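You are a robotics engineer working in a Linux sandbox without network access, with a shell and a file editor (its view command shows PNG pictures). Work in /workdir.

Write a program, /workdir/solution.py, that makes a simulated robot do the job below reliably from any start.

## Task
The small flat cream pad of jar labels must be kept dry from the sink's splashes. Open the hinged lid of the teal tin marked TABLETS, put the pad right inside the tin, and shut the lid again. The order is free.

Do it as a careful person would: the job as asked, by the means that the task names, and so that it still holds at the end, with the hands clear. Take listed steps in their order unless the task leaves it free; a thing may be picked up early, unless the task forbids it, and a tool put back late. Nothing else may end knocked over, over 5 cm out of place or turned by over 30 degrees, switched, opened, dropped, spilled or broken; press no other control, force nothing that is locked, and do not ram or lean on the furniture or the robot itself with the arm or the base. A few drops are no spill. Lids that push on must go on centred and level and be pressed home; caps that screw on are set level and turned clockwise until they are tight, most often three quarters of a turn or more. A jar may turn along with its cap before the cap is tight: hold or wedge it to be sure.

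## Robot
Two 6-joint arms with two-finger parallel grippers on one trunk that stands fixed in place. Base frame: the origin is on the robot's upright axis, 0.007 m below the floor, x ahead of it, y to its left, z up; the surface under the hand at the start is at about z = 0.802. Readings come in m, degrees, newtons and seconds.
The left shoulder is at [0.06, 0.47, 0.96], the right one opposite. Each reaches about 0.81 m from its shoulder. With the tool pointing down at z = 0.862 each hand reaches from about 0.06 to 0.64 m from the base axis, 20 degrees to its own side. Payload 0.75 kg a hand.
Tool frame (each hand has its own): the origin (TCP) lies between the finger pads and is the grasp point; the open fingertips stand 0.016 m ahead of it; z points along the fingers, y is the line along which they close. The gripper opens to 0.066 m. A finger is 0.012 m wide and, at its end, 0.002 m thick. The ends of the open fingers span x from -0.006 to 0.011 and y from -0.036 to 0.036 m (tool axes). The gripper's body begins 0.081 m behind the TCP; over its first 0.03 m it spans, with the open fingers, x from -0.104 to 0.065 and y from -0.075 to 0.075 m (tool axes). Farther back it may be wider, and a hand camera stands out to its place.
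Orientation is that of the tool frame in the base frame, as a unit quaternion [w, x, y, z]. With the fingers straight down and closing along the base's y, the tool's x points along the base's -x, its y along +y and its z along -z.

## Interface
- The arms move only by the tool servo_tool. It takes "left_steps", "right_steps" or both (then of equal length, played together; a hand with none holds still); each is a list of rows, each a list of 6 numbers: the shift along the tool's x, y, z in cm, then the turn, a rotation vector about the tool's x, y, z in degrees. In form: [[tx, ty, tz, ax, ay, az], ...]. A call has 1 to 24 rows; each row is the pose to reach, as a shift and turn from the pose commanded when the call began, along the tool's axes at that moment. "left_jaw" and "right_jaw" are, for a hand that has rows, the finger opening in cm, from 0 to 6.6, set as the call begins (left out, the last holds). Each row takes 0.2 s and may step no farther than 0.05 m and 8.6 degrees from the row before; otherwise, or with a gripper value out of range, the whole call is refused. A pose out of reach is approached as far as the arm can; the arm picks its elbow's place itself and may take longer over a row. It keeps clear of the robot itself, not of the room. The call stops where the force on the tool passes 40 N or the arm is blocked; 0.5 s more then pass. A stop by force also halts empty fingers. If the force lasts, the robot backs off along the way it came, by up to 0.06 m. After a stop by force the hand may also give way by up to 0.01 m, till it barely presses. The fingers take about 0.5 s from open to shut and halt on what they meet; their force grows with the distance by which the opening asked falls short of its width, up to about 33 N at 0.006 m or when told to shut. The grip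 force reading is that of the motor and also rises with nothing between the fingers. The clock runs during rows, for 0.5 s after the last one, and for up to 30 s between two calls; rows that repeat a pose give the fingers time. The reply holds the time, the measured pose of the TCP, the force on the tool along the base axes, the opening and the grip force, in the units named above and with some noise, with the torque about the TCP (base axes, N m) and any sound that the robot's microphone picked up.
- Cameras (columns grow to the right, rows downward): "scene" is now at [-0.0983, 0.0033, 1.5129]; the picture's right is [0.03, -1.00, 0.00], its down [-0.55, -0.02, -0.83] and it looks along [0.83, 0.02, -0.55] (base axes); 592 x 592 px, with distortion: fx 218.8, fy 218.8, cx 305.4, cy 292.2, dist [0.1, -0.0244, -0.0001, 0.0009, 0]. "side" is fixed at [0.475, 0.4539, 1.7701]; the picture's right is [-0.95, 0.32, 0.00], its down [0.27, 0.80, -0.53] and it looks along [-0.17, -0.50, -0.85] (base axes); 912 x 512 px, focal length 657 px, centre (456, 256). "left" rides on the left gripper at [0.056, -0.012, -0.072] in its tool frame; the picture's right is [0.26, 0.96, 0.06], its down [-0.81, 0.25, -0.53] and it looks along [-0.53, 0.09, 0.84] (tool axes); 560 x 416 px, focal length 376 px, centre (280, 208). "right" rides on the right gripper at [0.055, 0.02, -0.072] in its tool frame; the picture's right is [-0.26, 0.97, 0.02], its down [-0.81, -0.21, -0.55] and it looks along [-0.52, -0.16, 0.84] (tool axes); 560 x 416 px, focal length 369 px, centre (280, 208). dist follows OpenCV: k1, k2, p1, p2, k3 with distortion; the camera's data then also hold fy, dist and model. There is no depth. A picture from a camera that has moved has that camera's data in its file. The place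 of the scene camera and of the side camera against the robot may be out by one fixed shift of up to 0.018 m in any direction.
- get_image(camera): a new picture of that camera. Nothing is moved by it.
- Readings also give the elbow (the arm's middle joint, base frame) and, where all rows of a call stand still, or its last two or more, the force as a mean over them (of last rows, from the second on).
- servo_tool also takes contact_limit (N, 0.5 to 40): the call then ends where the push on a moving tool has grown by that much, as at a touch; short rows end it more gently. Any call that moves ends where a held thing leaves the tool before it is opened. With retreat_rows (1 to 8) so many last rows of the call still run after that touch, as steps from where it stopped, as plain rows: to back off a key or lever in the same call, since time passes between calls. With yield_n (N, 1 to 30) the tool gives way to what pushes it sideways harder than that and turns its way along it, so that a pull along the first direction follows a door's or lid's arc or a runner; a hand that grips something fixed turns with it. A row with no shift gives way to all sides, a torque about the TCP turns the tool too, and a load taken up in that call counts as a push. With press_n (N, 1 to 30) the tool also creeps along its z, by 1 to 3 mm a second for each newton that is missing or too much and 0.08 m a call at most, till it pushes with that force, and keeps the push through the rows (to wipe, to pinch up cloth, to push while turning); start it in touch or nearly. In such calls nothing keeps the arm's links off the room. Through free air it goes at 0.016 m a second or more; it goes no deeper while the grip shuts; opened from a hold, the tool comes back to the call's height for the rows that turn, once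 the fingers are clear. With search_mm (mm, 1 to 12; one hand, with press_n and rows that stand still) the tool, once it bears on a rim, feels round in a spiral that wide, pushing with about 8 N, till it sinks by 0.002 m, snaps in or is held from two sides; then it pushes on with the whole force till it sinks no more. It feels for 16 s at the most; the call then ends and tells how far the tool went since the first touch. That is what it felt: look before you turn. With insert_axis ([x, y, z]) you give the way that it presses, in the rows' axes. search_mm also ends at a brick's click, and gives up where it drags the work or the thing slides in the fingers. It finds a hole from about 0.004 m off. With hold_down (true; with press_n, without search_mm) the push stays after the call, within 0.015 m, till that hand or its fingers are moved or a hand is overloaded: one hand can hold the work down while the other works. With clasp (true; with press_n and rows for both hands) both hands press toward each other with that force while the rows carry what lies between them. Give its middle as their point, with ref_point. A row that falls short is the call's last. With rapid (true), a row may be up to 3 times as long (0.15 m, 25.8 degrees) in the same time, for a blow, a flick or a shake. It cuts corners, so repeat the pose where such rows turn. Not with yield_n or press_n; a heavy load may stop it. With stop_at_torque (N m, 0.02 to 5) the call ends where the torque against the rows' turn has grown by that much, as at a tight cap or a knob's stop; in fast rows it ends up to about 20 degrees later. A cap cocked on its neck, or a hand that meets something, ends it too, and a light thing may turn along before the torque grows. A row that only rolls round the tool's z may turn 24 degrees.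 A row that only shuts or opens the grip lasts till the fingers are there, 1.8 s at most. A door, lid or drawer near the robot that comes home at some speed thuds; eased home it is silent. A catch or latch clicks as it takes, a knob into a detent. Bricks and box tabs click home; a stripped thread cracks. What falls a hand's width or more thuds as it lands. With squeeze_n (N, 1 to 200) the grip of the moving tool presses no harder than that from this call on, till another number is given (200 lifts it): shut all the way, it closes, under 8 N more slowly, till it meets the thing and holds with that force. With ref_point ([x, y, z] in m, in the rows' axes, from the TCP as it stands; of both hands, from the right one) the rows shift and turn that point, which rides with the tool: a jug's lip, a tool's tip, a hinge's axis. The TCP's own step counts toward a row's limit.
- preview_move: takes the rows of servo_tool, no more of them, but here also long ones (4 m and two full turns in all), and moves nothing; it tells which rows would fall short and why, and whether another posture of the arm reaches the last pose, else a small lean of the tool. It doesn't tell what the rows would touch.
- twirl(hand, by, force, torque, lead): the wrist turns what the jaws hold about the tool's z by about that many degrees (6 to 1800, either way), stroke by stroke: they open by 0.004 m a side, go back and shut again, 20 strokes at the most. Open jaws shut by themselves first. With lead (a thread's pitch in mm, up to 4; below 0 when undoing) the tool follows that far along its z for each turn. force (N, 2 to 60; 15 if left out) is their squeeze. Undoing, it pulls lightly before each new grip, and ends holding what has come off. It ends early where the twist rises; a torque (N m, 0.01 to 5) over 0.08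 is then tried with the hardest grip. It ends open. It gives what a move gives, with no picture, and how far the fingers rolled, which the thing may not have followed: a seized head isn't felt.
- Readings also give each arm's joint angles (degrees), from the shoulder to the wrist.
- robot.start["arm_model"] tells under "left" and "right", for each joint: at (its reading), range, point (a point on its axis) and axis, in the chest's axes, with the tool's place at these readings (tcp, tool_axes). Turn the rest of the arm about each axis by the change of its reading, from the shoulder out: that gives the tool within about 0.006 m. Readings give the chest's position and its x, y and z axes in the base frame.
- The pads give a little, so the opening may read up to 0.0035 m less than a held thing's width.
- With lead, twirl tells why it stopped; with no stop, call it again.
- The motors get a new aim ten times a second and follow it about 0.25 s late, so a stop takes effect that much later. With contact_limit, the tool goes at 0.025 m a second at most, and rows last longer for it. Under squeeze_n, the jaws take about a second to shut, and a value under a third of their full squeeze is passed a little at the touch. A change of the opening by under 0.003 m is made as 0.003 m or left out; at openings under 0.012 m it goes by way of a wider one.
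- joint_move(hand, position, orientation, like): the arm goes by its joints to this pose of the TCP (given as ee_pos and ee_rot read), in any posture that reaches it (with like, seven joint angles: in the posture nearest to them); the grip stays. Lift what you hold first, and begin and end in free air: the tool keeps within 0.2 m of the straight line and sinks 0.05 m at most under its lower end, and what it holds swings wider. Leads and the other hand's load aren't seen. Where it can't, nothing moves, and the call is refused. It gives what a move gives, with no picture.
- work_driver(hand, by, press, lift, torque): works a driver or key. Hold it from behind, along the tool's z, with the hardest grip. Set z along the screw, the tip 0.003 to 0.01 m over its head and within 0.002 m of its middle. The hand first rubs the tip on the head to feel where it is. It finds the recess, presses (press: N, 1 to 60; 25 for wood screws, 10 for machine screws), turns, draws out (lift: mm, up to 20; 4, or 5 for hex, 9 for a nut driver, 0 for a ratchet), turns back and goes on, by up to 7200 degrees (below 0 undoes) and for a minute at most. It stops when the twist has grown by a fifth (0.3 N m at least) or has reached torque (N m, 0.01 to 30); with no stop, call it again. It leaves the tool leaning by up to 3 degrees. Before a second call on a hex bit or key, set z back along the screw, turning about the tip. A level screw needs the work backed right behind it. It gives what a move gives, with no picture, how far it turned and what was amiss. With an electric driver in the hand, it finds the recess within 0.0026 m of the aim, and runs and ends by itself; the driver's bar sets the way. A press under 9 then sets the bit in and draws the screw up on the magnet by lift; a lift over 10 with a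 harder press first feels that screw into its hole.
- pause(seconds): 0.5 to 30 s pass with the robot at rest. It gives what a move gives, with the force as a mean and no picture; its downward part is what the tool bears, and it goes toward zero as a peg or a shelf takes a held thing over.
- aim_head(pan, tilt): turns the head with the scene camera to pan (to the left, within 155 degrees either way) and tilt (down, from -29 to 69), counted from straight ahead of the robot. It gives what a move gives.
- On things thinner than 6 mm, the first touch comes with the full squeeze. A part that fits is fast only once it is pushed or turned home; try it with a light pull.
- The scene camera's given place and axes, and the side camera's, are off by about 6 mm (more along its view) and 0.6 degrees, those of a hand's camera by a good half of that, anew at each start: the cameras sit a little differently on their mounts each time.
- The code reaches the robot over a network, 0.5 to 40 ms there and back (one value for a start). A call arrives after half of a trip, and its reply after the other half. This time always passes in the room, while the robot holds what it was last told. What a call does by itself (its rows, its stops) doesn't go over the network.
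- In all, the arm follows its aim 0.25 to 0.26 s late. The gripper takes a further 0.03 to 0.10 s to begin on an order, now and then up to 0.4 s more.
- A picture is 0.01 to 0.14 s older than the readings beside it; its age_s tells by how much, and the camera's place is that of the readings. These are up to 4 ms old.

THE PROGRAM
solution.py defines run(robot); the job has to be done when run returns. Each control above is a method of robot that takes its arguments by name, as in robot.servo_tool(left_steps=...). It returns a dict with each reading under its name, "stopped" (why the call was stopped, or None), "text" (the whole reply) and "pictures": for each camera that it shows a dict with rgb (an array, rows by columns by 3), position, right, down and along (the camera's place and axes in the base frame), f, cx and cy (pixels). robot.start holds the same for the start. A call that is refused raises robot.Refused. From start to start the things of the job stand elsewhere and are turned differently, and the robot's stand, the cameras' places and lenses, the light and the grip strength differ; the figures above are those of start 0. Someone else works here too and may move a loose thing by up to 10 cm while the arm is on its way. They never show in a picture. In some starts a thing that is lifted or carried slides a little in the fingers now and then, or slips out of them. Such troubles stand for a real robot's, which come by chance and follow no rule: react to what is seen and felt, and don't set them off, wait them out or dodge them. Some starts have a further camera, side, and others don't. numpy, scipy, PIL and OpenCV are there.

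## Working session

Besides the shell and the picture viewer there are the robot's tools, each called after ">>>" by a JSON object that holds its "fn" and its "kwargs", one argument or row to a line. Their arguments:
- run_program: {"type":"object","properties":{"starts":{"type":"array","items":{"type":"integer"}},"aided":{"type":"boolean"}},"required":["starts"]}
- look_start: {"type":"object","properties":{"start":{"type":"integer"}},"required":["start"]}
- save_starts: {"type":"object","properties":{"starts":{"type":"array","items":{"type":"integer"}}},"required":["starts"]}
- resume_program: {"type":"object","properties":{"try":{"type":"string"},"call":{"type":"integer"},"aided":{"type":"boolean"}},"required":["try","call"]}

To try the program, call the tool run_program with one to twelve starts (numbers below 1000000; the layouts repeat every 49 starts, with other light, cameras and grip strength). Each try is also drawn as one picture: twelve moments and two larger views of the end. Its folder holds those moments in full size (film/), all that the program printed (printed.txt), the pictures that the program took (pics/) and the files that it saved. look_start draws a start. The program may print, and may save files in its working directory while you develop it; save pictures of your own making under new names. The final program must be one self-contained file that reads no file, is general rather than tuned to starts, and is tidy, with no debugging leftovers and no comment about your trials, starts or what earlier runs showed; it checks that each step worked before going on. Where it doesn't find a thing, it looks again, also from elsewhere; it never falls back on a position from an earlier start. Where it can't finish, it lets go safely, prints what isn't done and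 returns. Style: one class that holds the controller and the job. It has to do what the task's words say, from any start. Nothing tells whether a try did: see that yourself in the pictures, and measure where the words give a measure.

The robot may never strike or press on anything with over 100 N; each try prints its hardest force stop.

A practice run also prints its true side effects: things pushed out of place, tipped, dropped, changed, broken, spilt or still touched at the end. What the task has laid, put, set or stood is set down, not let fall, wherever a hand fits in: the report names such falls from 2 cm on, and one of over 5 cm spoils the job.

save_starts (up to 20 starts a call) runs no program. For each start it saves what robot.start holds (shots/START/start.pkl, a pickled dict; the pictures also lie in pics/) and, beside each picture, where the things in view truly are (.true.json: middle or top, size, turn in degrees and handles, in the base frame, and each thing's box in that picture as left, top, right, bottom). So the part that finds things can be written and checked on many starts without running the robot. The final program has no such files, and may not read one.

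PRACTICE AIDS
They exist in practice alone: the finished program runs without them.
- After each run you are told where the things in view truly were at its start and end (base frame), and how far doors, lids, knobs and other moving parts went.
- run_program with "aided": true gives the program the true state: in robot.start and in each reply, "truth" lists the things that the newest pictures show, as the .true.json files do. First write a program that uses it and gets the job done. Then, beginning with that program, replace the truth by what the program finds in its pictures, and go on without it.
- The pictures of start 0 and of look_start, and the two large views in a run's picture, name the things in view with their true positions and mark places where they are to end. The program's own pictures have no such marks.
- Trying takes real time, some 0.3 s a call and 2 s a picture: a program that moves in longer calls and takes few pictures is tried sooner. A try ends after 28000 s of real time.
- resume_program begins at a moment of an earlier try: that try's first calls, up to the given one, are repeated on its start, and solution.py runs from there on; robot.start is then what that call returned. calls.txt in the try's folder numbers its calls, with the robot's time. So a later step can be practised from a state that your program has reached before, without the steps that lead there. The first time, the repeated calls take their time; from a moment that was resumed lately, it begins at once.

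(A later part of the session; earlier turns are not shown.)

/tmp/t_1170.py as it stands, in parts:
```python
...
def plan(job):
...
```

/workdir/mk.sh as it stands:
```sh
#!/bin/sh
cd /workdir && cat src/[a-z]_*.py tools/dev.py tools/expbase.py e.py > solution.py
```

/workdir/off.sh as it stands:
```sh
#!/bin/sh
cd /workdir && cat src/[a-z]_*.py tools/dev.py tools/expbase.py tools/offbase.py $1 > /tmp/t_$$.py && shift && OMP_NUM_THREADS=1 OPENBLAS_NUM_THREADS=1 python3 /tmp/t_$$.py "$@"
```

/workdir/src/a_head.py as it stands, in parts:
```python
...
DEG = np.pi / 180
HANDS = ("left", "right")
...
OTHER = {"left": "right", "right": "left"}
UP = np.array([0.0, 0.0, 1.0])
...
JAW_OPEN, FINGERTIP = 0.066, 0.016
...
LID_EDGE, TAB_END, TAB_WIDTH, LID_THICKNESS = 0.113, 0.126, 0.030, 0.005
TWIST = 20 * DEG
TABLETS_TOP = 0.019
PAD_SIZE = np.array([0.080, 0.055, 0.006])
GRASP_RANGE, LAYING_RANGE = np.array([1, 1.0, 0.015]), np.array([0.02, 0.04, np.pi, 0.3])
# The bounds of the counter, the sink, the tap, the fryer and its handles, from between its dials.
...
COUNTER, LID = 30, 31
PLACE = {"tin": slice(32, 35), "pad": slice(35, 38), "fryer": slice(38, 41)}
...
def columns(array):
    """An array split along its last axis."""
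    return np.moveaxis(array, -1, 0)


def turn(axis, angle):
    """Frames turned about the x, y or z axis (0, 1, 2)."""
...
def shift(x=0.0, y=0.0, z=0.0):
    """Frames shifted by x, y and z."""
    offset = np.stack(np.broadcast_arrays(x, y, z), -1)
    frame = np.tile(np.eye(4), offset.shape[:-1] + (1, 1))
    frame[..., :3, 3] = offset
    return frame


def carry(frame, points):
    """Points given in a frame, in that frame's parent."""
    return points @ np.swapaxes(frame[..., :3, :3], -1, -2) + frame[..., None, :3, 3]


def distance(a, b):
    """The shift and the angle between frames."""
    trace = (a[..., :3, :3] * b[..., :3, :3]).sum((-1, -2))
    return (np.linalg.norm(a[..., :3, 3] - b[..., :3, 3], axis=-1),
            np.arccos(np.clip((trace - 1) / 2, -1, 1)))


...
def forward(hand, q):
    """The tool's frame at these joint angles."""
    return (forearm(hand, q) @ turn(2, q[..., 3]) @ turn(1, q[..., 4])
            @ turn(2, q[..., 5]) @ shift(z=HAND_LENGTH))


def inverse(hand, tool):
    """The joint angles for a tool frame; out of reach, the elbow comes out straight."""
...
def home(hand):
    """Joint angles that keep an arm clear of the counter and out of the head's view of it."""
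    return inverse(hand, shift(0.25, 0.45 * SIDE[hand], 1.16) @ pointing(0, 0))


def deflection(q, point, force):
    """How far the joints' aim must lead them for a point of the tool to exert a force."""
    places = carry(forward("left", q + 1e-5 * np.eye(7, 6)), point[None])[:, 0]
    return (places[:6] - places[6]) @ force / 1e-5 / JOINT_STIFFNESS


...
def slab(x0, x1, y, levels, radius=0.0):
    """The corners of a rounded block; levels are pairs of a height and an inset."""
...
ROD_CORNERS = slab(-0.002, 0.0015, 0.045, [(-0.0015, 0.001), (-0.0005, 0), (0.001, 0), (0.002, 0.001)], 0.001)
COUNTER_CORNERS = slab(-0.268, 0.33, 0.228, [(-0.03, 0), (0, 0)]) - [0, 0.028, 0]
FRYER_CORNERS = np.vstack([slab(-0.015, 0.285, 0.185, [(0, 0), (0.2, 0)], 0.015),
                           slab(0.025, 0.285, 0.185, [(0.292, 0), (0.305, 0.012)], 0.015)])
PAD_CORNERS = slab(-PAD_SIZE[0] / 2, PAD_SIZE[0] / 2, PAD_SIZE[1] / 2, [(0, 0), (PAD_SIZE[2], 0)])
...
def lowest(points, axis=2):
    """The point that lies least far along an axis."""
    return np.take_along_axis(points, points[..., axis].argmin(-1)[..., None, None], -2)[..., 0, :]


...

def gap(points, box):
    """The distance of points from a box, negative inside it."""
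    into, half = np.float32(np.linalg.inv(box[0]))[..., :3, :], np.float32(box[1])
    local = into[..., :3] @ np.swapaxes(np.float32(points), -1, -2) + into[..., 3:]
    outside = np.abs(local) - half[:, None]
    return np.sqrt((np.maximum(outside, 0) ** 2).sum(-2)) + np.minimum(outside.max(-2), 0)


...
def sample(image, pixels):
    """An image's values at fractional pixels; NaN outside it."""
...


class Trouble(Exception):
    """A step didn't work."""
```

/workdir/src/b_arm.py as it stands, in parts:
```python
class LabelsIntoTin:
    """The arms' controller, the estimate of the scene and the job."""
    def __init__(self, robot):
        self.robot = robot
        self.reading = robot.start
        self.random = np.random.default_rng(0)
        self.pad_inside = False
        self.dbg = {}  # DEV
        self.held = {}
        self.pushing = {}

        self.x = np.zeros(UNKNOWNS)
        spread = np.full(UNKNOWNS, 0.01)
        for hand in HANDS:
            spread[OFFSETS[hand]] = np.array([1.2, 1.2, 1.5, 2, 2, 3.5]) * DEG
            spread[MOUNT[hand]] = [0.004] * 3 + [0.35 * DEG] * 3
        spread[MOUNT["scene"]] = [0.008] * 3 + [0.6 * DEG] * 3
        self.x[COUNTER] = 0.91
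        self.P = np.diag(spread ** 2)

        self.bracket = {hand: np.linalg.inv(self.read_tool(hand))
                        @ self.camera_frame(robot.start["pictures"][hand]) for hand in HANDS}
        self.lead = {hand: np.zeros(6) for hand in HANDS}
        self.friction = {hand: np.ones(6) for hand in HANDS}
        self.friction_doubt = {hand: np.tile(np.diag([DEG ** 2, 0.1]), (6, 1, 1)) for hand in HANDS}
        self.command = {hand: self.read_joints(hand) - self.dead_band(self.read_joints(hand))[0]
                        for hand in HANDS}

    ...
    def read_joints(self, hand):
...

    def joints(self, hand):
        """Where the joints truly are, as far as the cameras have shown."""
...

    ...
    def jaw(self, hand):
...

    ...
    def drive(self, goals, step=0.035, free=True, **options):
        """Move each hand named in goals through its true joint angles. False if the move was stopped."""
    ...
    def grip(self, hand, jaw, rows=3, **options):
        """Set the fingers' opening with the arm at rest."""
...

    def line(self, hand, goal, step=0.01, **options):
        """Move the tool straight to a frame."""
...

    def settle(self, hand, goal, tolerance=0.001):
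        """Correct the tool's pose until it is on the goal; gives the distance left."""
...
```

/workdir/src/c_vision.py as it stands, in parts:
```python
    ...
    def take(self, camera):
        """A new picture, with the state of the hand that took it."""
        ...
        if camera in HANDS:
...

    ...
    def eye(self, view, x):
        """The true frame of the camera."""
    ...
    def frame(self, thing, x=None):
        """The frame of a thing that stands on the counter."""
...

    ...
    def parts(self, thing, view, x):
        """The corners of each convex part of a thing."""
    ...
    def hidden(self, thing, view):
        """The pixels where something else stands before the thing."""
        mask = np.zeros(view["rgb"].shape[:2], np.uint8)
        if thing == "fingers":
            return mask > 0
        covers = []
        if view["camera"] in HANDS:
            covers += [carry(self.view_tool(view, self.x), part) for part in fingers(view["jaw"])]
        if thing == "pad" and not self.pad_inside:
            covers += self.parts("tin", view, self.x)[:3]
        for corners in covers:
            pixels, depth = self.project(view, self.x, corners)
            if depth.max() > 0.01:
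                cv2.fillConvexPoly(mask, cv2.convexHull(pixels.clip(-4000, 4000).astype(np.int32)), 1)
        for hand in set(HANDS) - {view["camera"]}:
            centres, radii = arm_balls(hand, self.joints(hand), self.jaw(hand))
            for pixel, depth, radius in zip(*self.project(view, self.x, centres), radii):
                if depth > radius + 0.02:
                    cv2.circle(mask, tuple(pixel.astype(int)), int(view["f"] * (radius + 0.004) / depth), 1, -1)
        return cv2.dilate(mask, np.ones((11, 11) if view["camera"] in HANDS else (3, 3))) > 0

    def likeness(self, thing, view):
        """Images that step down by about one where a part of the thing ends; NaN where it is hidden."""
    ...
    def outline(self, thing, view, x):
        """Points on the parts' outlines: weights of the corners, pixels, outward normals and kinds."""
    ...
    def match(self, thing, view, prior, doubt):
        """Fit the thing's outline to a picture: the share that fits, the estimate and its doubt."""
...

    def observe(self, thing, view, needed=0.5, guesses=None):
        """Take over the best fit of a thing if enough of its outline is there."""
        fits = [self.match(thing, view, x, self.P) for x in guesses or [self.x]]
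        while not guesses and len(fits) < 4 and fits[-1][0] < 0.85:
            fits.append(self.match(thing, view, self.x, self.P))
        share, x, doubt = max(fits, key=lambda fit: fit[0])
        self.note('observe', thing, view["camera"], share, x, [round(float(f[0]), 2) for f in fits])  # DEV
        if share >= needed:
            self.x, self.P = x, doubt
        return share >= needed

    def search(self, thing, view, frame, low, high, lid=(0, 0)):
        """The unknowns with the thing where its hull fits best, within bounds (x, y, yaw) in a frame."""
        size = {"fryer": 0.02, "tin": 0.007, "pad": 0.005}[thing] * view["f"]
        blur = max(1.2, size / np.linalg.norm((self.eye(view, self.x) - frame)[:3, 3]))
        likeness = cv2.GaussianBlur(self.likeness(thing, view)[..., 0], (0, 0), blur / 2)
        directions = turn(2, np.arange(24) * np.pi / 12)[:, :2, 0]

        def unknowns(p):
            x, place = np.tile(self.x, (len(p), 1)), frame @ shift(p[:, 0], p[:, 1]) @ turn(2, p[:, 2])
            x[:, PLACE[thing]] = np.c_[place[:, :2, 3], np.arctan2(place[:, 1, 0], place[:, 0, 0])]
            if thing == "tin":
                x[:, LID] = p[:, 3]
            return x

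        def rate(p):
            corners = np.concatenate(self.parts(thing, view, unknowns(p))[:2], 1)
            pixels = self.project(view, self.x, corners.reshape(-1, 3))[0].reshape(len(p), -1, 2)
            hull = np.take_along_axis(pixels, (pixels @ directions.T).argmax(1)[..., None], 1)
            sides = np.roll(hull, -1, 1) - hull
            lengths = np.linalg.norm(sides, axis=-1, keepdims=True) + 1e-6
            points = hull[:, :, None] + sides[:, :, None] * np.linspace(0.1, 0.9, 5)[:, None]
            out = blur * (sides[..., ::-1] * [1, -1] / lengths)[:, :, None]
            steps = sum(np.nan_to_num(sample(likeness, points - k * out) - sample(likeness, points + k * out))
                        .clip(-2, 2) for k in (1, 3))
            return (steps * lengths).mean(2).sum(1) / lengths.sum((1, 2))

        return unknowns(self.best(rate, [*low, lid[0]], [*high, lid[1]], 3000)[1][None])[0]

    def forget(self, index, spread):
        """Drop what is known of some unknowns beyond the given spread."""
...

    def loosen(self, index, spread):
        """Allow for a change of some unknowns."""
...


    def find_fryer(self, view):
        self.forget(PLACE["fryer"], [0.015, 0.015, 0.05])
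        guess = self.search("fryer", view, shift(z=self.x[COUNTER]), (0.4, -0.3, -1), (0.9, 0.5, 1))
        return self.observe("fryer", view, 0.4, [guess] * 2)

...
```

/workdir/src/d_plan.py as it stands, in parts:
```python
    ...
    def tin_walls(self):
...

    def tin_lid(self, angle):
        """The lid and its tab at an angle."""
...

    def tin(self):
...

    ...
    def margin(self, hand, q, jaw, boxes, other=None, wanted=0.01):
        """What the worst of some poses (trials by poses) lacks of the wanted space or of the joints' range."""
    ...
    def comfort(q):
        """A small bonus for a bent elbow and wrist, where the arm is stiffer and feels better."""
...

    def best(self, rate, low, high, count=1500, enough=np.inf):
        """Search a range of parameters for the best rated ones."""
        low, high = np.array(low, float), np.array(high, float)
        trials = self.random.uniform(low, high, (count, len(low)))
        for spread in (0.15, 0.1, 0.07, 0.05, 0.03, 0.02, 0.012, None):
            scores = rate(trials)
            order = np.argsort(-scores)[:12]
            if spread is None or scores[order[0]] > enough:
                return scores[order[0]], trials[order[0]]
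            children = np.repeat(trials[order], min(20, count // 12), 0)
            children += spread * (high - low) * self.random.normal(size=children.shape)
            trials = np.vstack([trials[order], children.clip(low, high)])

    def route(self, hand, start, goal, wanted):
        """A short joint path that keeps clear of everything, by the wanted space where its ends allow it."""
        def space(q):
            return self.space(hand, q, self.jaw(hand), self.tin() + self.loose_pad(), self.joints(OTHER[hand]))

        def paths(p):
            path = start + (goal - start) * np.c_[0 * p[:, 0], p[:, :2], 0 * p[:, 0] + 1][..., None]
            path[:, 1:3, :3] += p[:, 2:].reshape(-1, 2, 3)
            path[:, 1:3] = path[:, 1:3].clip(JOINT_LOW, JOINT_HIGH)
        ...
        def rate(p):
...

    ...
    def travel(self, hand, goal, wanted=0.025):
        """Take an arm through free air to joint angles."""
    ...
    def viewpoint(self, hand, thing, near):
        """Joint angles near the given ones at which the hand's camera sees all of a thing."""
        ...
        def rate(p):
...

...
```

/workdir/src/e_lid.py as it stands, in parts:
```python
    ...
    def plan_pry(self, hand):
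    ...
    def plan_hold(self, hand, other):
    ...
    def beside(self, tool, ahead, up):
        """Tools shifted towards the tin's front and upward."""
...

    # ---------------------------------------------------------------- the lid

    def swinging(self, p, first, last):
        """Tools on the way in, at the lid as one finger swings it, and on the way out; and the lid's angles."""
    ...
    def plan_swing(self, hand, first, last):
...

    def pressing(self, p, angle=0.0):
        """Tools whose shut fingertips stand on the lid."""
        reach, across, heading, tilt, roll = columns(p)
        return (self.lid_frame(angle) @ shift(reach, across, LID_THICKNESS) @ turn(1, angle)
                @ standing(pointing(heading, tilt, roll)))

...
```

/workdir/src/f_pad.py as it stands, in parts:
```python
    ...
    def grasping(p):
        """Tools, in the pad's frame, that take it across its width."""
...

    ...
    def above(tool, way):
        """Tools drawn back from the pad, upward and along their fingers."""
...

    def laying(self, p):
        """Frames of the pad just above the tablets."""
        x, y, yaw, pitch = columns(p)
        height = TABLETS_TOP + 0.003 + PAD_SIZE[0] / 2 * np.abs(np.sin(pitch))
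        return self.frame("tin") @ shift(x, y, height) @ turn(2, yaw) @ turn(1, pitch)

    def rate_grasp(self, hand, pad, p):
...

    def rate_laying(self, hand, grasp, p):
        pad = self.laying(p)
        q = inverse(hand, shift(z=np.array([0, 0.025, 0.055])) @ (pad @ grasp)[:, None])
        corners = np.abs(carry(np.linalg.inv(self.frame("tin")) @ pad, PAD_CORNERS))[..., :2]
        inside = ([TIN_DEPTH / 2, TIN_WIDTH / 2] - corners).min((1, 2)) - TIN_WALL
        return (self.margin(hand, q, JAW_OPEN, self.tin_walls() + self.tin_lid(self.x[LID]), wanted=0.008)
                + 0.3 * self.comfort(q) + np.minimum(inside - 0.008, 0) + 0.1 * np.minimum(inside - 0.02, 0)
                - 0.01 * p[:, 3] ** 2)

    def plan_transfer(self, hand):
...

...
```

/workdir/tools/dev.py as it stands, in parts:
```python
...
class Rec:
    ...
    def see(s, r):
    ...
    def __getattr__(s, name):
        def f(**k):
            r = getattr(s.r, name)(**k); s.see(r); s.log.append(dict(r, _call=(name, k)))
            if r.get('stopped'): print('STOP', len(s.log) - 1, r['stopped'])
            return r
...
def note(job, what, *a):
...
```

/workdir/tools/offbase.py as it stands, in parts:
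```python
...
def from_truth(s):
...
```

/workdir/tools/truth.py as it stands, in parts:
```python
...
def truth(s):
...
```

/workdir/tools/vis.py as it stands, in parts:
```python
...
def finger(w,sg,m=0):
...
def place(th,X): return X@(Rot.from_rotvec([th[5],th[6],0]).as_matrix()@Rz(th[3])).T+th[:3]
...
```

```bash
cd /workdir && python3 - <<'E'
s=open('/workdir/src/a_head.py').read()
s=s.replace("GRASP_RANGE, LAYING_RANGE = np.array([1, 1.0, 0.015]), np.array([0.02, 0.04, np.pi, 0.3])","GRASP_RANGE = np.array([1, 1.0, 0.022])\nLAYING_RANGE = np.array([0.02, 0.04, np.pi, 0.33, 0.45, 1])")
s=s.replace("TWIST = 20 * DEG","TWIST, LID_OPEN = 20 * DEG, 98 * DEG")
open('/workdir/src/a_head.py','w').write(s)
s=open('/workdir/src/f_pad.py').read()
s=s.replace('''        x, y, yaw, pitch = columns(p)
        height = TABLETS_TOP + 0.003 + PAD_SIZE[0] / 2 * np.abs(np.sin(pitch))
        return self.frame("tin") @ shift(x, y, height) @ turn(2, yaw) @ turn(1, pitch)
''','''        x, y, yaw, pitch, roll, hover = columns(p)
        pad = turn(2, yaw) @ turn(1, pitch) @ turn(0, roll)
        height = np.maximum(0.002 - lowest(carry(pad, PAD_CORNERS))[..., 2], 0.013 * hover)
        return self.frame("tin") @ shift(x, y, TABLETS_TOP + height) @ pad
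''')
s=s.replace('''        return (self.margin(hand, q, JAW_OPEN, self.tin_walls() + self.tin_lid(self.x[LID]), wanted=0.008)
                + 0.3 * self.comfort(q) + np.minimum(inside - 0.008, 0) + 0.1 * np.minimum(inside - 0.02, 0)
                - 0.01 * p[:, 3] ** 2)
''','''        fall = pad[:, 2, 3] - self.x[COUNTER] - TABLETS_TOP
        return (self.margin(hand, q, 0.062, self.tin_walls() + self.tin_lid(self.x[LID]), wanted=0.008)
                + 0.3 * self.comfort(q) + np.minimum(inside - 0.007, 0) + 0.1 * np.minimum(inside - 0.016, 0)
                - 0.1 * fall + 2 * np.minimum(0.014 - fall, 0))
''')
open('/workdir/src/f_pad.py','w').write(s)
E
cat > /tmp/o2.py <<'E'
for s in [0,1,2,3,5,6,7,8,9,14,20,21,22,27,30,34,36,38,40,42,43,44,45,47][int(sys.argv[1])::2]:
    job=from_truth(s); job.joints=home; a0=max(job.x[LID],10*DEG); o='%2d %4.0f'%(s,(job.x[34]/DEG+180)%360-180)
    R=np.r_[GRASP_RANGE,LAYING_RANGE]
    for h in HANDS:
        job.x[LID]=a0; g0,_=job.best(lambda p: job.rate_grasp(h,job.frame('pad'),p),-GRASP_RANGE,GRASP_RANGE,200)
        job.x[LID]=LID_OPEN; g,_=job.best(lambda p: job.rate_grasp(h,job.frame('pad'),p),-GRASP_RANGE,GRASP_RANGE,200)
        l,p=job.best(lambda p: job.rate_laying(h,job.grasping(p[:,:3]),p[:,3:])-.002*p[:,1]**4-.1*abs(p[:,2]),-R,R,3000)
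        d=job.plan_transfer(h)[0] if g>-.05 else -.099
        q=inverse(h,job.laying(p[3:])@job.grasping(p[:3]))
        o+=' | %s direct %3.0f grasp low %4.0f open %4.0f lay %3.0f (el %3.0f wr %3.0f)'%(h[0],d*1e3,g0*1e3,g*1e3,l*1e3,q[2]/DEG,q[4]/DEG)
    print(o,flush=True)
E
(./off.sh /tmp/o2.py 0 > /tmp/o0.txt 2>&1 &  ./off.sh /tmp/o2.py 1 > /tmp/o1.txt 2>&1; wait); sort -n /tmp/o0.txt /tmp/o1.txt
```

```text
 0   25 | l direct  -9 grasp low   -0 open   -0 lay  -9 (el  78 wr  49) | r direct -99 grasp low -125 open -125 lay -21 (el  77 wr  39)
 1   33 | l direct -15 grasp low   -4 open   -4 lay -11 (el  52 wr  49) | r direct -99 grasp low -125 open -125 lay -17 (el  48 wr  85)
 2  -71 | l direct -14 grasp low   -0 open   -3 lay -13 (el  52 wr  83) | r direct -99 grasp low  -80 open  -80 lay  -2 (el  53 wr  56)
 3 -109 | l direct -12 grasp low   -0 open   -0 lay -14 (el  62 wr  44) | r direct -99 grasp low -125 open -125 lay  -1 (el  64 wr  50)
 5    1 | l direct -21 grasp low   -0 open   -0 lay -20 (el  47 wr  38) | r direct -99 grasp low -125 open -125 lay  -8 (el  58 wr  81)
 6   21 | l direct -20 grasp low   -6 open   -6 lay  -9 (el  76 wr  50) | r direct -99 grasp low -125 open -125 lay -20 (el  56 wr  56)
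 7  -77 | l direct -25 grasp low   -0 open   -6 lay -21 (el  80 wr  32) | r direct -10 grasp low   -2 open   -6 lay  -1 (el  64 wr  65)
 8  -36 | l direct -53 grasp low  -28 open  -28 lay -22 (el  70 wr  20) | r direct -99 grasp low  -61 open  -61 lay  -7 (el  54 wr  66)
 9  100 | l direct  -9 grasp low   -0 open   -0 lay -12 (el  56 wr  41) | r direct -99 grasp low -125 open -125 lay -12 (el  50 wr  68)
14  -66 | l direct -21 grasp low   -2 open   -2 lay -20 (el  54 wr  68) | r direct -99 grasp low -125 open -125 lay  -6 (el  56 wr  42)
20 -113 | l direct -20 grasp low   -8 open   -8 lay -12 (el  63 wr  43) | r direct -99 grasp low -125 open -125 lay  -2 (el  67 wr  46)
21  133 | l direct -12 grasp low  -11 open   -5 lay  -2 (el  68 wr  45) | r direct -99 grasp low -125 open -125 lay  -3 (el  58 wr  63)
22  -82 | l direct -12 grasp low   -0 open   -0 lay -11 (el  50 wr  83) | r direct -99 grasp low -125 open -125 lay  -7 (el  49 wr  49)
27  -19 | l direct -29 grasp low   -0 open   -0 lay -23 (el  54 wr  38) | r direct -99 grasp low -125 open -125 lay  -9 (el  55 wr  64)
30    7 | l direct -53 grasp low  -18 open  -18 lay  -8 (el  51 wr  59) | r direct -21 grasp low  -21 open  -14 lay  -3 (el  60 wr  79)
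34  -99 | l direct -13 grasp low   -0 open   -0 lay -13 (el  56 wr  43) | r direct -99 grasp low -125 open -125 lay  -7 (el  50 wr  46)
36  -90 | l direct  -7 grasp low   -0 open   -0 lay  -7 (el  51 wr  80) | r direct -99 grasp low -125 open -125 lay  -2 (el  54 wr  56)
38  131 | l direct -99 grasp low  -58 open  -58 lay -12 (el  49 wr  32) | r direct -18 grasp low  -12 open  -10 lay -10 (el  51 wr  49)
40 -175 | l direct -14 grasp low   -0 open   -0 lay -14 (el  53 wr  23) | r direct -99 grasp low -125 open -125 lay  -2 (el  57 wr  54)
42 -156 | l direct -32 grasp low   -6 open  -23 lay  -3 (el  50 wr  55) | r direct -99 grasp low -125 open -125 lay  -8 (el  49 wr  34)
43 -137 | l direct  -8 grasp low   -0 open   -0 lay  -8 (el  52 wr  61) | r direct -35 grasp low  -33 open  -33 lay  -2 (el  82 wr  32)
44 -115 | l direct  -6 grasp low   -0 open   -0 lay  -9 (el  57 wr  57) | r direct -99 grasp low -125 open -125 lay  -2 (el  60 wr  44)
45 -152 | l direct -25 grasp low   -1 open  -18 lay  -8 (el  52 wr  55) | r direct -99 grasp low -125 open -125 lay  -2 (el  56 wr  47)
47  -35 | l direct -30 grasp low   -0 open   -0 lay -21 (el  75 wr  29) | r direct -99 grasp low -125 open -125 lay  -3 (el  53 wr  74)
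```

```bash
cd /workdir && python3 - <<'E'
s=open('/workdir/src/d_plan.py').read()
a=s.index("    def best("); b=s.index("    def route(")
s=s[:a]+'''    def best(self, rate, low, high, count=1500, enough=np.inf):
        """The best rating in a range of parameters, and those parameters, by differential evolution."""
        trials = self.random.uniform(low, high, (count, len(low)))
        scores, rounds = rate(trials), 7 * len(low)
        for size in np.linspace(count / 30 + 20, 20, rounds).astype(int):
            order = np.argsort(-scores)[:size]
            trials, scores = trials[order], scores[order]
            if scores[0] > enough:
                break
            leader, a, b = (trials[self.random.integers(top, size=size)] for top in (size // 6, size, size))
            step = self.random.uniform(0.4, 0.9, (size, 1)) * (leader - trials + a - b)
            children = (trials + step * (self.random.random(step.shape) < 0.85)).clip(low, high)
            rated = rate(children)
            trials, scores = np.where((rated > scores)[:, None], children, trials), np.maximum(rated, scores)
        return scores.max(), trials[scores.argmax()]

'''+s[b:]
open('/workdir/src/d_plan.py','w').write(s)
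E
time (./off.sh /tmp/o2.py 0 > /tmp/o0.txt 2>&1 &  ./off.sh /tmp/o2.py 1 > /tmp/o1.txt 2>&1; wait); sort -n /tmp/o0.txt /tmp/o1.txt | sed 's/direct -99 grasp low -125 open -125//'
```

```text
 0   25 | l direct  -7 grasp low   -0 open   -0 lay  -7 (el  69 wr  60) | r  lay -21 (el  81 wr  39)
 1   33 | l direct  -7 grasp low   -4 open   -4 lay  -9 (el  54 wr  42) | r  lay -16 (el  47 wr  84)
 2  -71 | l direct  -8 grasp low   -0 open   -3 lay -12 (el  51 wr  88) | r direct -99 grasp low  -80 open  -80 lay  -2 (el  50 wr  63)
 3 -109 | l direct -10 grasp low   -0 open   -0 lay -13 (el  55 wr  50) | r  lay  -1 (el  67 wr  48)
 5    1 | l direct -17 grasp low   -0 open   -0 lay -17 (el  46 wr  35) | r  lay  -8 (el  52 wr  85)
 6   21 | l direct -18 grasp low   -6 open   -6 lay  -8 (el  77 wr  45) | r  lay -21 (el  79 wr  42)
 7  -77 | l direct -23 grasp low   -0 open   -6 lay -21 (el  80 wr  32) | r direct  -8 grasp low   -2 open   -6 lay  -1 (el  61 wr  66)
 8  -36 | l direct -46 grasp low  -28 open  -28 lay -21 (el  67 wr  22) | r direct -99 grasp low  -61 open  -61 lay  -3 (el  57 wr  55)
 9  100 | l direct -12 grasp low   -0 open   -0 lay -12 (el  51 wr  46) | r  lay  -7 (el  56 wr  65)
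14  -66 | l direct -21 grasp low   -2 open   -2 lay -21 (el  46 wr  75) | r  lay  -4 (el  56 wr  43)
20 -113 | l direct -16 grasp low   -8 open   -8 lay -13 (el  52 wr  52) | r  lay  -1 (el  65 wr  48)
21  133 | l direct  -9 grasp low  -11 open   -5 lay  -1 (el  72 wr  40) | r  lay  -3 (el  53 wr  67)
22  -82 | l direct  -7 grasp low   -0 open   -0 lay  -8 (el  53 wr  81) | r  lay  -8 (el  50 wr  44)
27  -19 | l direct -25 grasp low   -0 open   -0 lay -21 (el  57 wr  38) | r  lay  -9 (el  55 wr  68)
30    7 | l direct -57 grasp low  -18 open  -18 lay  -8 (el  58 wr  51) | r direct -18 grasp low  -21 open  -14 lay  -2 (el  58 wr  83)
34  -99 | l direct -12 grasp low   -0 open   -0 lay -13 (el  49 wr  54) | r  lay  -7 (el  51 wr  46)
36  -90 | l direct  -3 grasp low   -0 open   -0 lay  -4 (el  51 wr  83) | r  lay  -1 (el  56 wr  56)
38  131 | l direct -99 grasp low  -58 open  -58 lay -12 (el  49 wr  30) | r direct -14 grasp low  -13 open  -10 lay  -4 (el  50 wr  49)
40 -175 | l direct -12 grasp low   -0 open   -0 lay -14 (el  52 wr  27) | r  lay  -2 (el  55 wr  57)
42 -156 | l direct -27 grasp low   -6 open  -23 lay  -6 (el  58 wr  43) | r  lay  -4 (el  48 wr  33)
43 -137 | l direct  -4 grasp low   -0 open   -0 lay  -4 (el  54 wr  54) | r direct -34 grasp low  -33 open  -33 lay  -1 (el  79 wr  35)
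44 -115 | l direct  -5 grasp low   -0 open   -0 lay  -8 (el  59 wr  55) | r  lay  -2 (el  58 wr  46)
45 -152 | l direct -22 grasp low   -1 open  -18 lay  -3 (el  54 wr  45) | r  lay  -2 (el  54 wr  49)
47  -35 | l direct -21 grasp low   -0 open   -0 lay -21 (el  71 wr  30) | r  lay  -2 (el  54 wr  75)
real	1m1.916s
user	1m37.215s
sys	0m11.993s
```

```bash
cd /workdir && python3 - <<'E'
s=open('/workdir/src/a_head.py').read()
s=s.replace("GRASP_RANGE = np.array([1, 1.0, 0.022])\nLAYING_RANGE = np.array([0.02, 0.04, np.pi, 0.33, 0.45, 1])","GRASP_RANGE = np.array([1, 1.0, 0.028])\nLAYING_RANGE = np.array([0.02, 0.04, np.pi, 0.42, 0.5, 1])")
s=s.replace("COUNTER_CORNERS = slab(-0.268, 0.33, 0.228, [(-0.03, 0), (0, 0)]) - [0, 0.028, 0]","COUNTER_CORNERS = slab(-0.274, 0.33, 0.228, [(-0.03, 0), (0, 0)]) - [0, 0.034, 0]")
s=s.replace("slab(-0.015, 0.285, 0.185, [(0, 0), (0.2, 0)], 0.015)","slab(-0.021, 0.28, 0.185, [(0, 0), (0.2, 0)], 0.015)").replace("slab(0.025, 0.285, 0.185,","slab(0.019, 0.28, 0.185,")
open('/workdir/src/a_head.py','w').write(s)

s=open('/workdir/src/c_vision.py').read()
s=s.replace('''        if thing == "pad" and not self.pad_inside:
            covers += self.parts("tin", view, self.x)[:3]
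''','''        covers += [carry(self.tool(hand) @ pad, 1.1 * PAD_CORNERS) for hand, pad in self.held.items()]
        if thing == "pad":
            boxes = self.tin_walls() + self.tin_lid(self.x[LID]) if self.pad_inside else self.tin()
            rays = np.linspace(self.parts("pad", view, self.x)[0], self.eye(view, self.x)[:3, 3], 200).reshape(-1, 3)
            covers += [box_corners(box) for box in boxes if not self.pad_inside or gap(rays, box).min() < 0.002]
''')
a=s.index("    def observe("); b=s.index("    def search(")
s=s[:a]+'''    def observe(self, thing, view, needed, guesses=None):
        """Take over the best fit of a thing if enough of its outline is there; gives that share, or 0."""
        fits = [self.match(thing, view, x, self.P) for x in guesses or [self.x]]
        while not guesses and len(fits) < 3 and fits[-1][0] < 0.85:
            fits.append(self.match(thing, view, self.x, self.P))
        share, x, doubt = max(fits, key=lambda fit: fit[0])
        self.note('observe', thing, view["camera"], share, x, [round(float(f[0]), 2) for f in fits])  # DEV
        if share < needed:
            return 0
        self.x, self.P = x, doubt
        return share

'''+s[b:]
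a=s.index("\n    def find_fryer(")
s=s[:a]+'''    def guesses(self, thing, view):
        """Search a picture for a thing anew: the tin with its lid down or up and its front either way."""
        counter = self.frame("fryer")
        self.forget(PLACE[thing], [0.012, 0.012, 0.08])
        if thing == "fryer":
            return [self.search(thing, view, shift(z=self.x[COUNTER]), (0.4, -0.3, -1), (0.9, 0.5, 1))] * 2
        if thing == "pad" and self.pad_inside:
            return [self.search(thing, view, self.frame("tin"), (-0.03, -0.05, 0), (0.03, 0.05, np.pi))]
        if thing == "pad":
            return [self.search(thing, view, counter, (-0.27, -0.23, 0), (-0.03, 0.2, np.pi))]
        self.forget(LID, 0.15)
        guesses = [self.search(thing, view, counter, (-0.28, -0.24, -np.pi), (-0.05, 0.2, np.pi), lid)
                   for lid in ((0, 0.35), (0.35, 1.75))]
        turned = guesses[0].copy()
        turned[PLACE[thing]] += [0, 0, np.pi]
        return [*guesses, turned]

    def locate(self, thing, view):
        """Find a thing where it was or, if that fits clearly better, elsewhere. False if it isn't found."""
        needed = {"fryer": 0.4, "tin": 0.5, "pad": 0.6}[thing]
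        share = thing in self.seen and self.observe(thing, view, needed)
        if share < 0.8:
            kept = self.x.copy(), self.P.copy()
            if self.observe(thing, view, max(needed, share + 0.12), self.guesses(thing, view)):
                self.seen.add(thing)
                return True
            self.x, self.P = kept
        return share > 0

    def look(self, hand, thing):
        """Refine the estimates by a close picture, if that can show enough of the thing."""
        view = self.take(hand)
        points = self.outline(thing, view, self.x)[1]
        shown = len(points) and np.isfinite(sample(self.likeness(thing, view), points)[:, 0]).sum()
        if shown > 60 and not self.observe(thing, view, 0.4):
            raise Trouble(f"the {thing} isn't where it was seen")

    def inspect(self, hand, thing, near=None):
        """Look at the whole of a thing with a hand's camera; gives the picture."""
        self.travel(hand, self.viewpoint(hand, thing, self.joints(hand) if near is None else near), 0.035)
        view, before = self.take(hand), self.frame(thing)
        if not self.locate(thing, view):
            raise Trouble(f"the {hand} camera didn't find the {thing}")
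        moved, turned = distance(before, self.frame(thing))
        if near is not None and (moved > 0.015 or turned > 8 * DEG):
            raise Trouble(f"the {thing} isn't where it was seen")
        return view
'''
open('/workdir/src/c_vision.py','w').write(s)

s=open('/workdir/src/a_head.py').read()
s=s.replace('''def gap(points, box):''','''def box_corners(box):
    return carry(box[0], slab(-1, 1, 1, [(-1, 0), (1, 0)]) * box[1])


def gap(points, box):''')
open('/workdir/src/a_head.py','w').write(s)

s=open('/workdir/src/b_arm.py').read()
s=s.replace("        self.pad_inside = False\n","        self.seen = set()\n        self.pad_inside = self.shut = False\n        self.catch_tries = 0\n")
open('/workdir/src/b_arm.py','w').write(s)

s=open('/workdir/src/d_plan.py').read()
s=s.replace('''    def route(''','''    def choose(self, plan, task):
        """The hand that has the better plan for a task, and that plan; a hand that is out already is preferred."""
        plans = {hand: plan(hand) for hand in HANDS}
        hand = max(HANDS, key=lambda hand: plans[hand][0] - 0.0015 * self.parked(hand))
        self.note(task, hand, [round(1e3 * float(p[0])) for p in plans.values()], plans[hand][1:])  # DEV
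        if plans[hand][0] < -0.025:
            raise Trouble(f"no hand can {task}")
        return hand, *plans[hand][1:]

    def parked(self, hand):
        return np.abs(self.joints(hand) - home(hand)).max() < 8 * DEG

    def park(self, hand):
        if not self.parked(hand):
            self.travel(hand, home(hand), 0.035)

    def route(''')
open('/workdir/src/d_plan.py','w').write(s)

s=open('/workdir/src/e_lid.py').read()
s=s.replace('''    # ---------------------------------------------------------------- the lid
''','''    def plan_release(self, hand):
        score, pry = self.plan_pry(hand)
        if score < -0.03:
            return score, pry, None
        holding, hold = self.plan_hold(OTHER[hand], inverse(hand, self.prying(pry)))
        return score + holding, pry, hold

    def release_catch(self):
        """Pry the tab up with one finger while the other hand holds the tin down by its hinge."""
        def prying(ahead, up, twist=0.0):
            return self.beside(self.prying(pry, twist), ahead, up)

        def holding(ahead, up):
            return self.beside(self.holding(hold)[0], ahead, up)

        hand, pry, hold = self.choose(self.plan_release, "release the catch")
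        holder, front = OTHER[hand], self.frame("tin")[:3, 0]
        self.park(hand)
        self.inspect(holder, "tin", inverse(holder, holding(0, 0)))
        self.travel(holder, inverse(holder, holding(-0.014, 0.035)))
        self.inspect(hand, "tin", inverse(hand, prying(0, 0)))
        self.travel(hand, inverse(hand, prying(0, -0.004) @ shift(z=-0.04)))
        self.look(hand, "tin")
        self.look(holder, "tin")
        self.settle(hand, prying(0.005, -0.006))
        self.grip(holder, hold[4])
        self.settle(holder, holding(-0.012, 0.004))
        self.line(holder, holding(0.001, 0.002), 0.005)
        self.line(holder, holding(0.002, -0.003), 0.005, free=False)
        self.line(hand, prying(0.003, 0.004), 0.005, free=False)
        self.probe('set', {hand: prying(0, 0), holder: holding(0, 0)})  # DEV
        tip = np.array([0, -np.sign(pry[0]) * JAW_OPEN / 2, FINGERTIP])
        for effort, twist, up in ((0.5, 0, 0.004), (1, 0, 0.004), (1, TWIST / 2, 0.004), (1, TWIST, 0.004),
                                  (1, TWIST, 0.014), (0, TWIST, 0.02)):
            if not twist:
                held = self.joints(holder)
            lever = inverse(hand, prying(0.002 * (1 - effort), up, twist))
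            goals = {hand: [lever + deflection(lever, tip, -16 * effort * front)],
                     holder: [held + deflection(held, 0.012 * UP, effort * (16 * front - 18 * UP))]}
            if not self.drive(goals, 0.006, free=False):
                break
            self.probe((effort, round(twist / DEG), up), {hand: prying(0, 0, twist), holder: holding(0, 0)})  # DEV
        self.withdraw(holder, holding(-0.014, 0.035))
        self.withdraw(hand, prying(0.004, 0.022))
        self.withdraw(hand, prying(0.005, -0.004))
        self.withdraw(hand, prying(0, -0.004) @ shift(z=-0.04))
        self.touched_tin(10 * DEG)
        self.grip(holder, JAW_OPEN)
        self.park(holder)
        self.inspect(hand, "tin")

    def withdraw(self, hand, goal):
        """Move the tool off what it touches, also if that sets off a stop."""
        if not any(self.line(hand, goal) for _ in range(3)):
            raise Trouble(f"the {hand} arm is held up")

    def touched_tin(self, angle):
        """Allow for the tin having shifted, with its lid now at about this angle."""
        self.x[LID] = angle
        self.forget(LID, 8 * DEG)
        self.loosen(PLACE["tin"], [0.004, 0.004, 3 * DEG])

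    # ---------------------------------------------------------------- the lid
''')
s=s.replace('''    def pressing(''','''    def swing(self, last):
        """Swing the lid to an angle with one finger."""
        def tools():
            return self.swinging(p[None], self.x[LID], last)[0][0]

        hand, p = self.choose(lambda hand: self.plan_swing(hand, self.x[LID], last), "swing the lid")
        self.park(OTHER[hand])
        self.inspect(hand, "tin", inverse(hand, tools()[0]))
        self.travel(hand, inverse(hand, tools()[0]))
        self.look(hand, "tin")
        self.settle(hand, tools()[1], 0.0015)
        self.drive({hand: inverse(hand, tools()[2:-2])}, 0.01, free=False)
        self.line(hand, tools()[-2], 0.004, free=False)
        self.probe('swung', {hand: tools()[-2]})  # DEV
        self.withdraw(hand, tools()[-1])
        self.touched_tin(last)
        self.inspect(hand, "tin")

    def pressing(''')
s+='''
    def press_home(self):
        """Press the lid down into its catch."""
        hand, p = self.choose(self.plan_press, "press the lid")
        self.park(OTHER[hand])
        if self.parked(hand):
            self.inspect(hand, "tin", inverse(hand, self.pressing(p)))
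        self.travel(hand, inverse(hand, shift(z=0.04) @ self.pressing(p, self.x[LID])))
        self.look(hand, "tin")
        self.grip(hand, 0)
        self.settle(hand, shift(z=0.008) @ self.pressing(p, self.x[LID]), 0.002)
        q = inverse(hand, self.pressing(p))
        for force in (5, 10, 15, 20, 25):
            if not self.drive({hand: [q + deflection(q, FINGERTIP * UP, -force * UP)]}, 0.004, free=False):
                break
            self.probe(force, {hand: self.pressing(p)})  # DEV
        self.withdraw(hand, shift(z=0.04) @ self.pressing(p))
        self.grip(hand, JAW_OPEN)
        self.touched_tin(DEG)
        self.inspect(hand, "tin")
        self.shut = self.x[LID] < DEG
'''
open('/workdir/src/e_lid.py','w').write(s)

s=open('/workdir/src/f_pad.py').read()
s=s.replace("np.minimum(0.014 - fall, 0)","np.minimum(0.016 - fall, 0)")
s+='''
    def check_grip(self, hand):
        if hand in self.held and abs(self.jaw(hand) - PAD_SIZE[1]) > 0.006:
            del self.held[hand]
            raise Trouble("the pad isn't between the fingers")

    def pick(self, hand, p):
        """Take the pad off the counter."""
        def tool(way):
            return self.above(self.frame("pad") @ self.grasping(p), way)

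        self.inspect(hand, "pad", inverse(hand, tool(0)))
        self.travel(hand, inverse(hand, tool(0.05)))
        self.look(hand, "pad")
        self.settle(hand, tool(0.018), 0.002)
        self.look(hand, "pad")
        self.settle(hand, tool(0.01))
        self.line(hand, shift(z=-0.001) @ tool(0), 0.005, free=False)
        self.probe('down', {hand: tool(0)})  # DEV
        self.grip(hand, 0, 6, squeeze_n=12)
        self.probe('grip', {hand: tool(0)})  # DEV
        self.held[hand] = np.linalg.inv(self.grasping(p))
        self.withdraw(hand, tool(0.05))
        self.check_grip(hand)

    def lay(self, hand, place):
        """Set the pad down at the frame that place gives."""
        def tool(up):
            return shift(z=up) @ place() @ grasp

        grasp = np.linalg.inv(self.held[hand])
        self.travel(hand, inverse(hand, tool(0.055)), 0.02)
        self.look(hand, "tin")
        self.settle(hand, tool(0.04), 0.002)
        self.check_grip(hand)
        self.line(hand, tool(0), 0.007, free=False)
        self.probe('lay', {hand: tool(0)})  # DEV
        self.grip(hand, 0.062)
        del self.held[hand]
        self.x[PLACE["pad"]] = *place()[:2, 3], np.arctan2(place()[1, 0], place()[0, 0])
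        self.forget(PLACE["pad"], [0.008, 0.008, 0.1])
        self.withdraw(hand, tool(0.055))
        self.grip(hand, JAW_OPEN, 1, squeeze_n=200)

    def transfer(self):
        """Put the pad into the open tin."""
        hand, p = self.choose(self.plan_transfer, "put the pad into the tin")
        self.park(OTHER[hand])
        self.inspect(hand, "tin", inverse(hand, self.laying(p[3:]) @ self.grasping(p[:3])))
        self.pick(hand, p[:3])
        self.lay(hand, lambda: self.laying(p[3:]))
        self.pad_inside = True
        self.inspect(hand, "pad")
'''
open('/workdir/src/f_pad.py','w').write(s)
open('/workdir/src/g_job.py','w').write('''
    # ---------------------------------------------------------------- the job

    def prepare(self):
        """Learn how the hands' cameras sit from the fingers in their pictures, and clear the head's view."""
        for hand in HANDS:
            view = dict(self.robot.start["pictures"][hand], camera=hand, joints=self.read_joints(hand), jaw=self.jaw(hand))
            self.observe("fingers", view, 0.4)
            self.line(hand, forward(hand, home(hand)), 0.035)

    def survey(self):
        """Find the things with the head's camera, then look at them more closely."""
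        self.robot.aim_head(pan=5, tilt=45)
        view = self.take("scene")
        for thing in ("fryer", "tin", "pad"):
            if not (thing == "pad" and self.pad_inside) and not self.locate(thing, view) and thing not in self.seen:
                raise Trouble(f"the {thing} wasn't found")
        self.inspect("left", "tin")
        self.inspect("left", "pad")

    def step(self):
        """Do what comes next, by where the pad and the lid are."""
        if self.pad_inside and self.x[LID] < 15 * DEG:
            self.press_home()
        elif self.pad_inside:
            self.swing(4 * DEG)
        elif self.x[LID] < 2.5 * DEG:
            self.release_catch()
        elif self.x[LID] < LID_OPEN - 10 * DEG:
            self.swing(LID_OPEN)
        else:
            self.transfer()

    def work(self):
        self.prepare()
        try:
            self.survey()
            for _ in range(6):
                if not self.shut:
                    self.step()
        except Trouble as trouble:
            print(trouble)
        for hand in HANDS:
            self.park(hand)
''')
s=open('/workdir/tools/dev.py').read()
s=s.replace("if r.get('stopped'): print('STOP', len(s.log) - 1, r['stopped'])","""if r.get('stopped'): open('fits.txt', 'a').write(f"{len(s.log) - 1} STOP {r['stopped'][:70]} {r['left_force']} {r['right_force']}\\n")
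            for l in r.get('text', '').split('\\n'):
                if 'sound' in l.lower() or 'heard' in l.lower(): open('fits.txt', 'a').write(f"{len(s.log) - 1} {l}\\n")""")
s+='''def probe(job, tag, goals):
    rec = job.robot; F = job.frame('tin')[:3, :3].T; I = lambda v: ','.join('%.0f' % a for a in v); s = ''
    for h, T in goals.items(): s += f" {h[0]} {I(F @ (job.tool(h) - T)[:3, 3] * 1000)} F {I(F @ job.reading[h + '_force'])} w {job.jaw(h) * 1000:.1f}"
    if rec.truth:
        rec.see(rec.r.get_image(camera='scene')); rec.log.append(dict(_call=('probe', 0))); t = rec.truth['tablets tin']
        s += f" | tin {t['centre']} {t['yaw']} {t.get('tilt', '')} lid {rec.truth['tablets tin lid']['now']}"
    job.note(tag, s)
LabelsIntoTin.probe = probe
def run(robot):
    rec = Rec(robot); t0 = time.time(); c0 = time.process_time()
    try: LabelsIntoTin(rec).work()
    finally:
        pickle.dump(rec.log, open('log.pkl', 'wb')); open('fits.txt', 'a').write('%d calls %.0f s cpu %.0f\\n' % (len(rec.log), time.time() - t0, time.process_time() - c0))
'''
open('/workdir/tools/dev.py','w').write(s)
open('/workdir/mk.sh','w').write('#!/bin/sh\ncd /workdir && cat src/[a-z]_*.py tools/dev.py $1 > solution.py && python3 -m py_compile solution.py\n')
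E
./mk.sh
```

```text
(no output)
```

>>> {"fn": "run_program", "kwargs": {
  "starts": [23,17],
  "aided": true
}}

```text
start 23: the program ran to its end; ended at 72 s after 32 calls; force stops 0; side effects: none; picture: runs/025_start23/film.png
truly, at the start (base frame, m): tablets tin lid middle [0.389, -0.004, 0.971], turned to 10.5 degrees (shut 0.0, open 100.0); pad of jar labels middle [0.385, 0.211, 0.91], turned -15.0 degrees; tablets tin middle [0.389, -0.003, 0.932], turned -177.0 degrees; dishwasher tablet middle [0.342, 0.02, 0.918], turned -86.0 degrees; dishwasher tablet middle [0.342, -0.029, 0.918], turned -88.0 degrees; left fryer dial middle [0.585, 0.219, 1.154], turned to 0.0 degrees (shut 0.0, open 240.0); right fryer dial middle [0.586, 0.044, 1.154], turned to 0.0 degrees (shut 0.0, open 240.0); left fryer drawer middle [0.628, 0.219, 0.984], slid to 0.0 (shut 0.0, open 0.2); right fryer drawer middle [0.628, 0.044, 0.984], slid to 0.0 (shut 0.0, open 0.2)
truly, at the end (base frame, m): tablets tin lid middle [0.392, -0.07, 1.015], turned to 97.0 degrees (shut 0.0, open 100.0); pad of jar labels middle [0.463, 0.267, 0.91], turned -14.0 degrees; tablets tin middle [0.389, -0.003, 0.932], turned -177.0 degrees; left fryer dial middle [0.585, 0.219, 1.154], turned to 0.0 degrees (shut 0.0, open 240.0)
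truly, parts that move: tablets tin lid turns from 0 (shut) to 100 (open) degrees: 10.5 at the start, 10.5 to 97 on the way, 97 at the end; left fryer dial turns from 0 (shut) to 240 (open) degrees: 0 at the start, 0 to 0 on the way, 0 at the end; right fryer dial turns from 0 (shut) to 240 (open) degrees: 0 at the start, 0 to 0 on the way, 0 at the end; left fryer drawer slides from 0 (shut) to 200 (open) mm: 0 at the start, 0 to 0 on the way, 0 at the end; right fryer drawer slides from 0 (shut) to 200 (open) mm: 0 at the start, 0 to 0 on the way, 0 at the end
the pad isn't where it was seen

start 17: the program ran to its end; ended at 70 s after 39 calls; force stops 0; side effects: none; picture: runs/025_start17/film.png
truly, at the start (base frame, m): tablets tin lid middle [0.421, -0.017, 0.968], turned to 14.5 degrees (shut 0.0, open 100.0); pad of jar labels middle [0.421, 0.242, 0.903], turned 123.0 degrees; tablets tin middle [0.419, -0.018, 0.925], turned -79.0 degrees; left fryer dial middle [0.565, 0.203, 1.148], turned to 0.0 degrees (shut 0.0, open 240.0); right fryer dial middle [0.562, 0.028, 1.148], turned to 0.0 degrees (shut 0.0, open 240.0); dishwasher tablet middle [0.388, 0.024, 0.912], turned 15.0 degrees; dishwasher tablet middle [0.435, 0.034, 0.912], turned 10.0 degrees; dishwasher tablet middle [0.395, -0.023, 0.912], turned 15.0 degrees; left fryer drawer middle [0.607, 0.202, 0.977], slid to 0.0 (shut 0.0, open 0.2); dishwasher tablet middle [0.403, -0.068, 0.912], turned 12.0 degrees; right fryer drawer middle [0.604, 0.027, 0.977], slid to 0.0 (shut 0.0, open 0.2); air fryer middle [0.698, 0.113, 1.053], turned -91.0 degrees; tap spout middle [0.716, -0.59, 1.217], turned to 35.0 degrees (shut -40.0, open 40.0); washing-up bowl middle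 [0.473, -0.728, 0.864], turned -91.0 degrees
truly, at the end (base frame, m): tablets tin lid middle [0.474, -0.009, 1.008], turned to 96.7 degrees (shut 0.0, open 100.0); pad of jar labels middle [0.419, 0.246, 0.903], turned 123.0 degrees; tablets tin middle [0.408, -0.009, 0.925], turned -90.0 degrees; left fryer dial middle [0.565, 0.203, 1.148], turned to 0.0 degrees (shut 0.0, open 240.0)
truly, parts that move: tablets tin lid turns from 0 (shut) to 100 (open) degrees: 14.5 at the start, 14.5 to 96.7 on the way, 96.7 at the end; left fryer dial turns from 0 (shut) to 240 (open) degrees: 0 at the start, 0 to 0 on the way, 0 at the end; right fryer dial turns from 0 (shut) to 240 (open) degrees: 0 at the start, 0 to 0 on the way, 0 at the end; left fryer drawer slides from 0 (shut) to 200 (open) mm: 0 at the start, 0 to 0 on the way, 0 at the end; right fryer drawer slides from 0 (shut) to 200 (open) mm: 0 at the start, 0 to 0 on the way, -0 at the end; tap spout turns from -40 (shut) to 40 (open) degrees: 35 at the start, 35 to 35 on the way, 35 at the end
the pad isn't between the fingers
```

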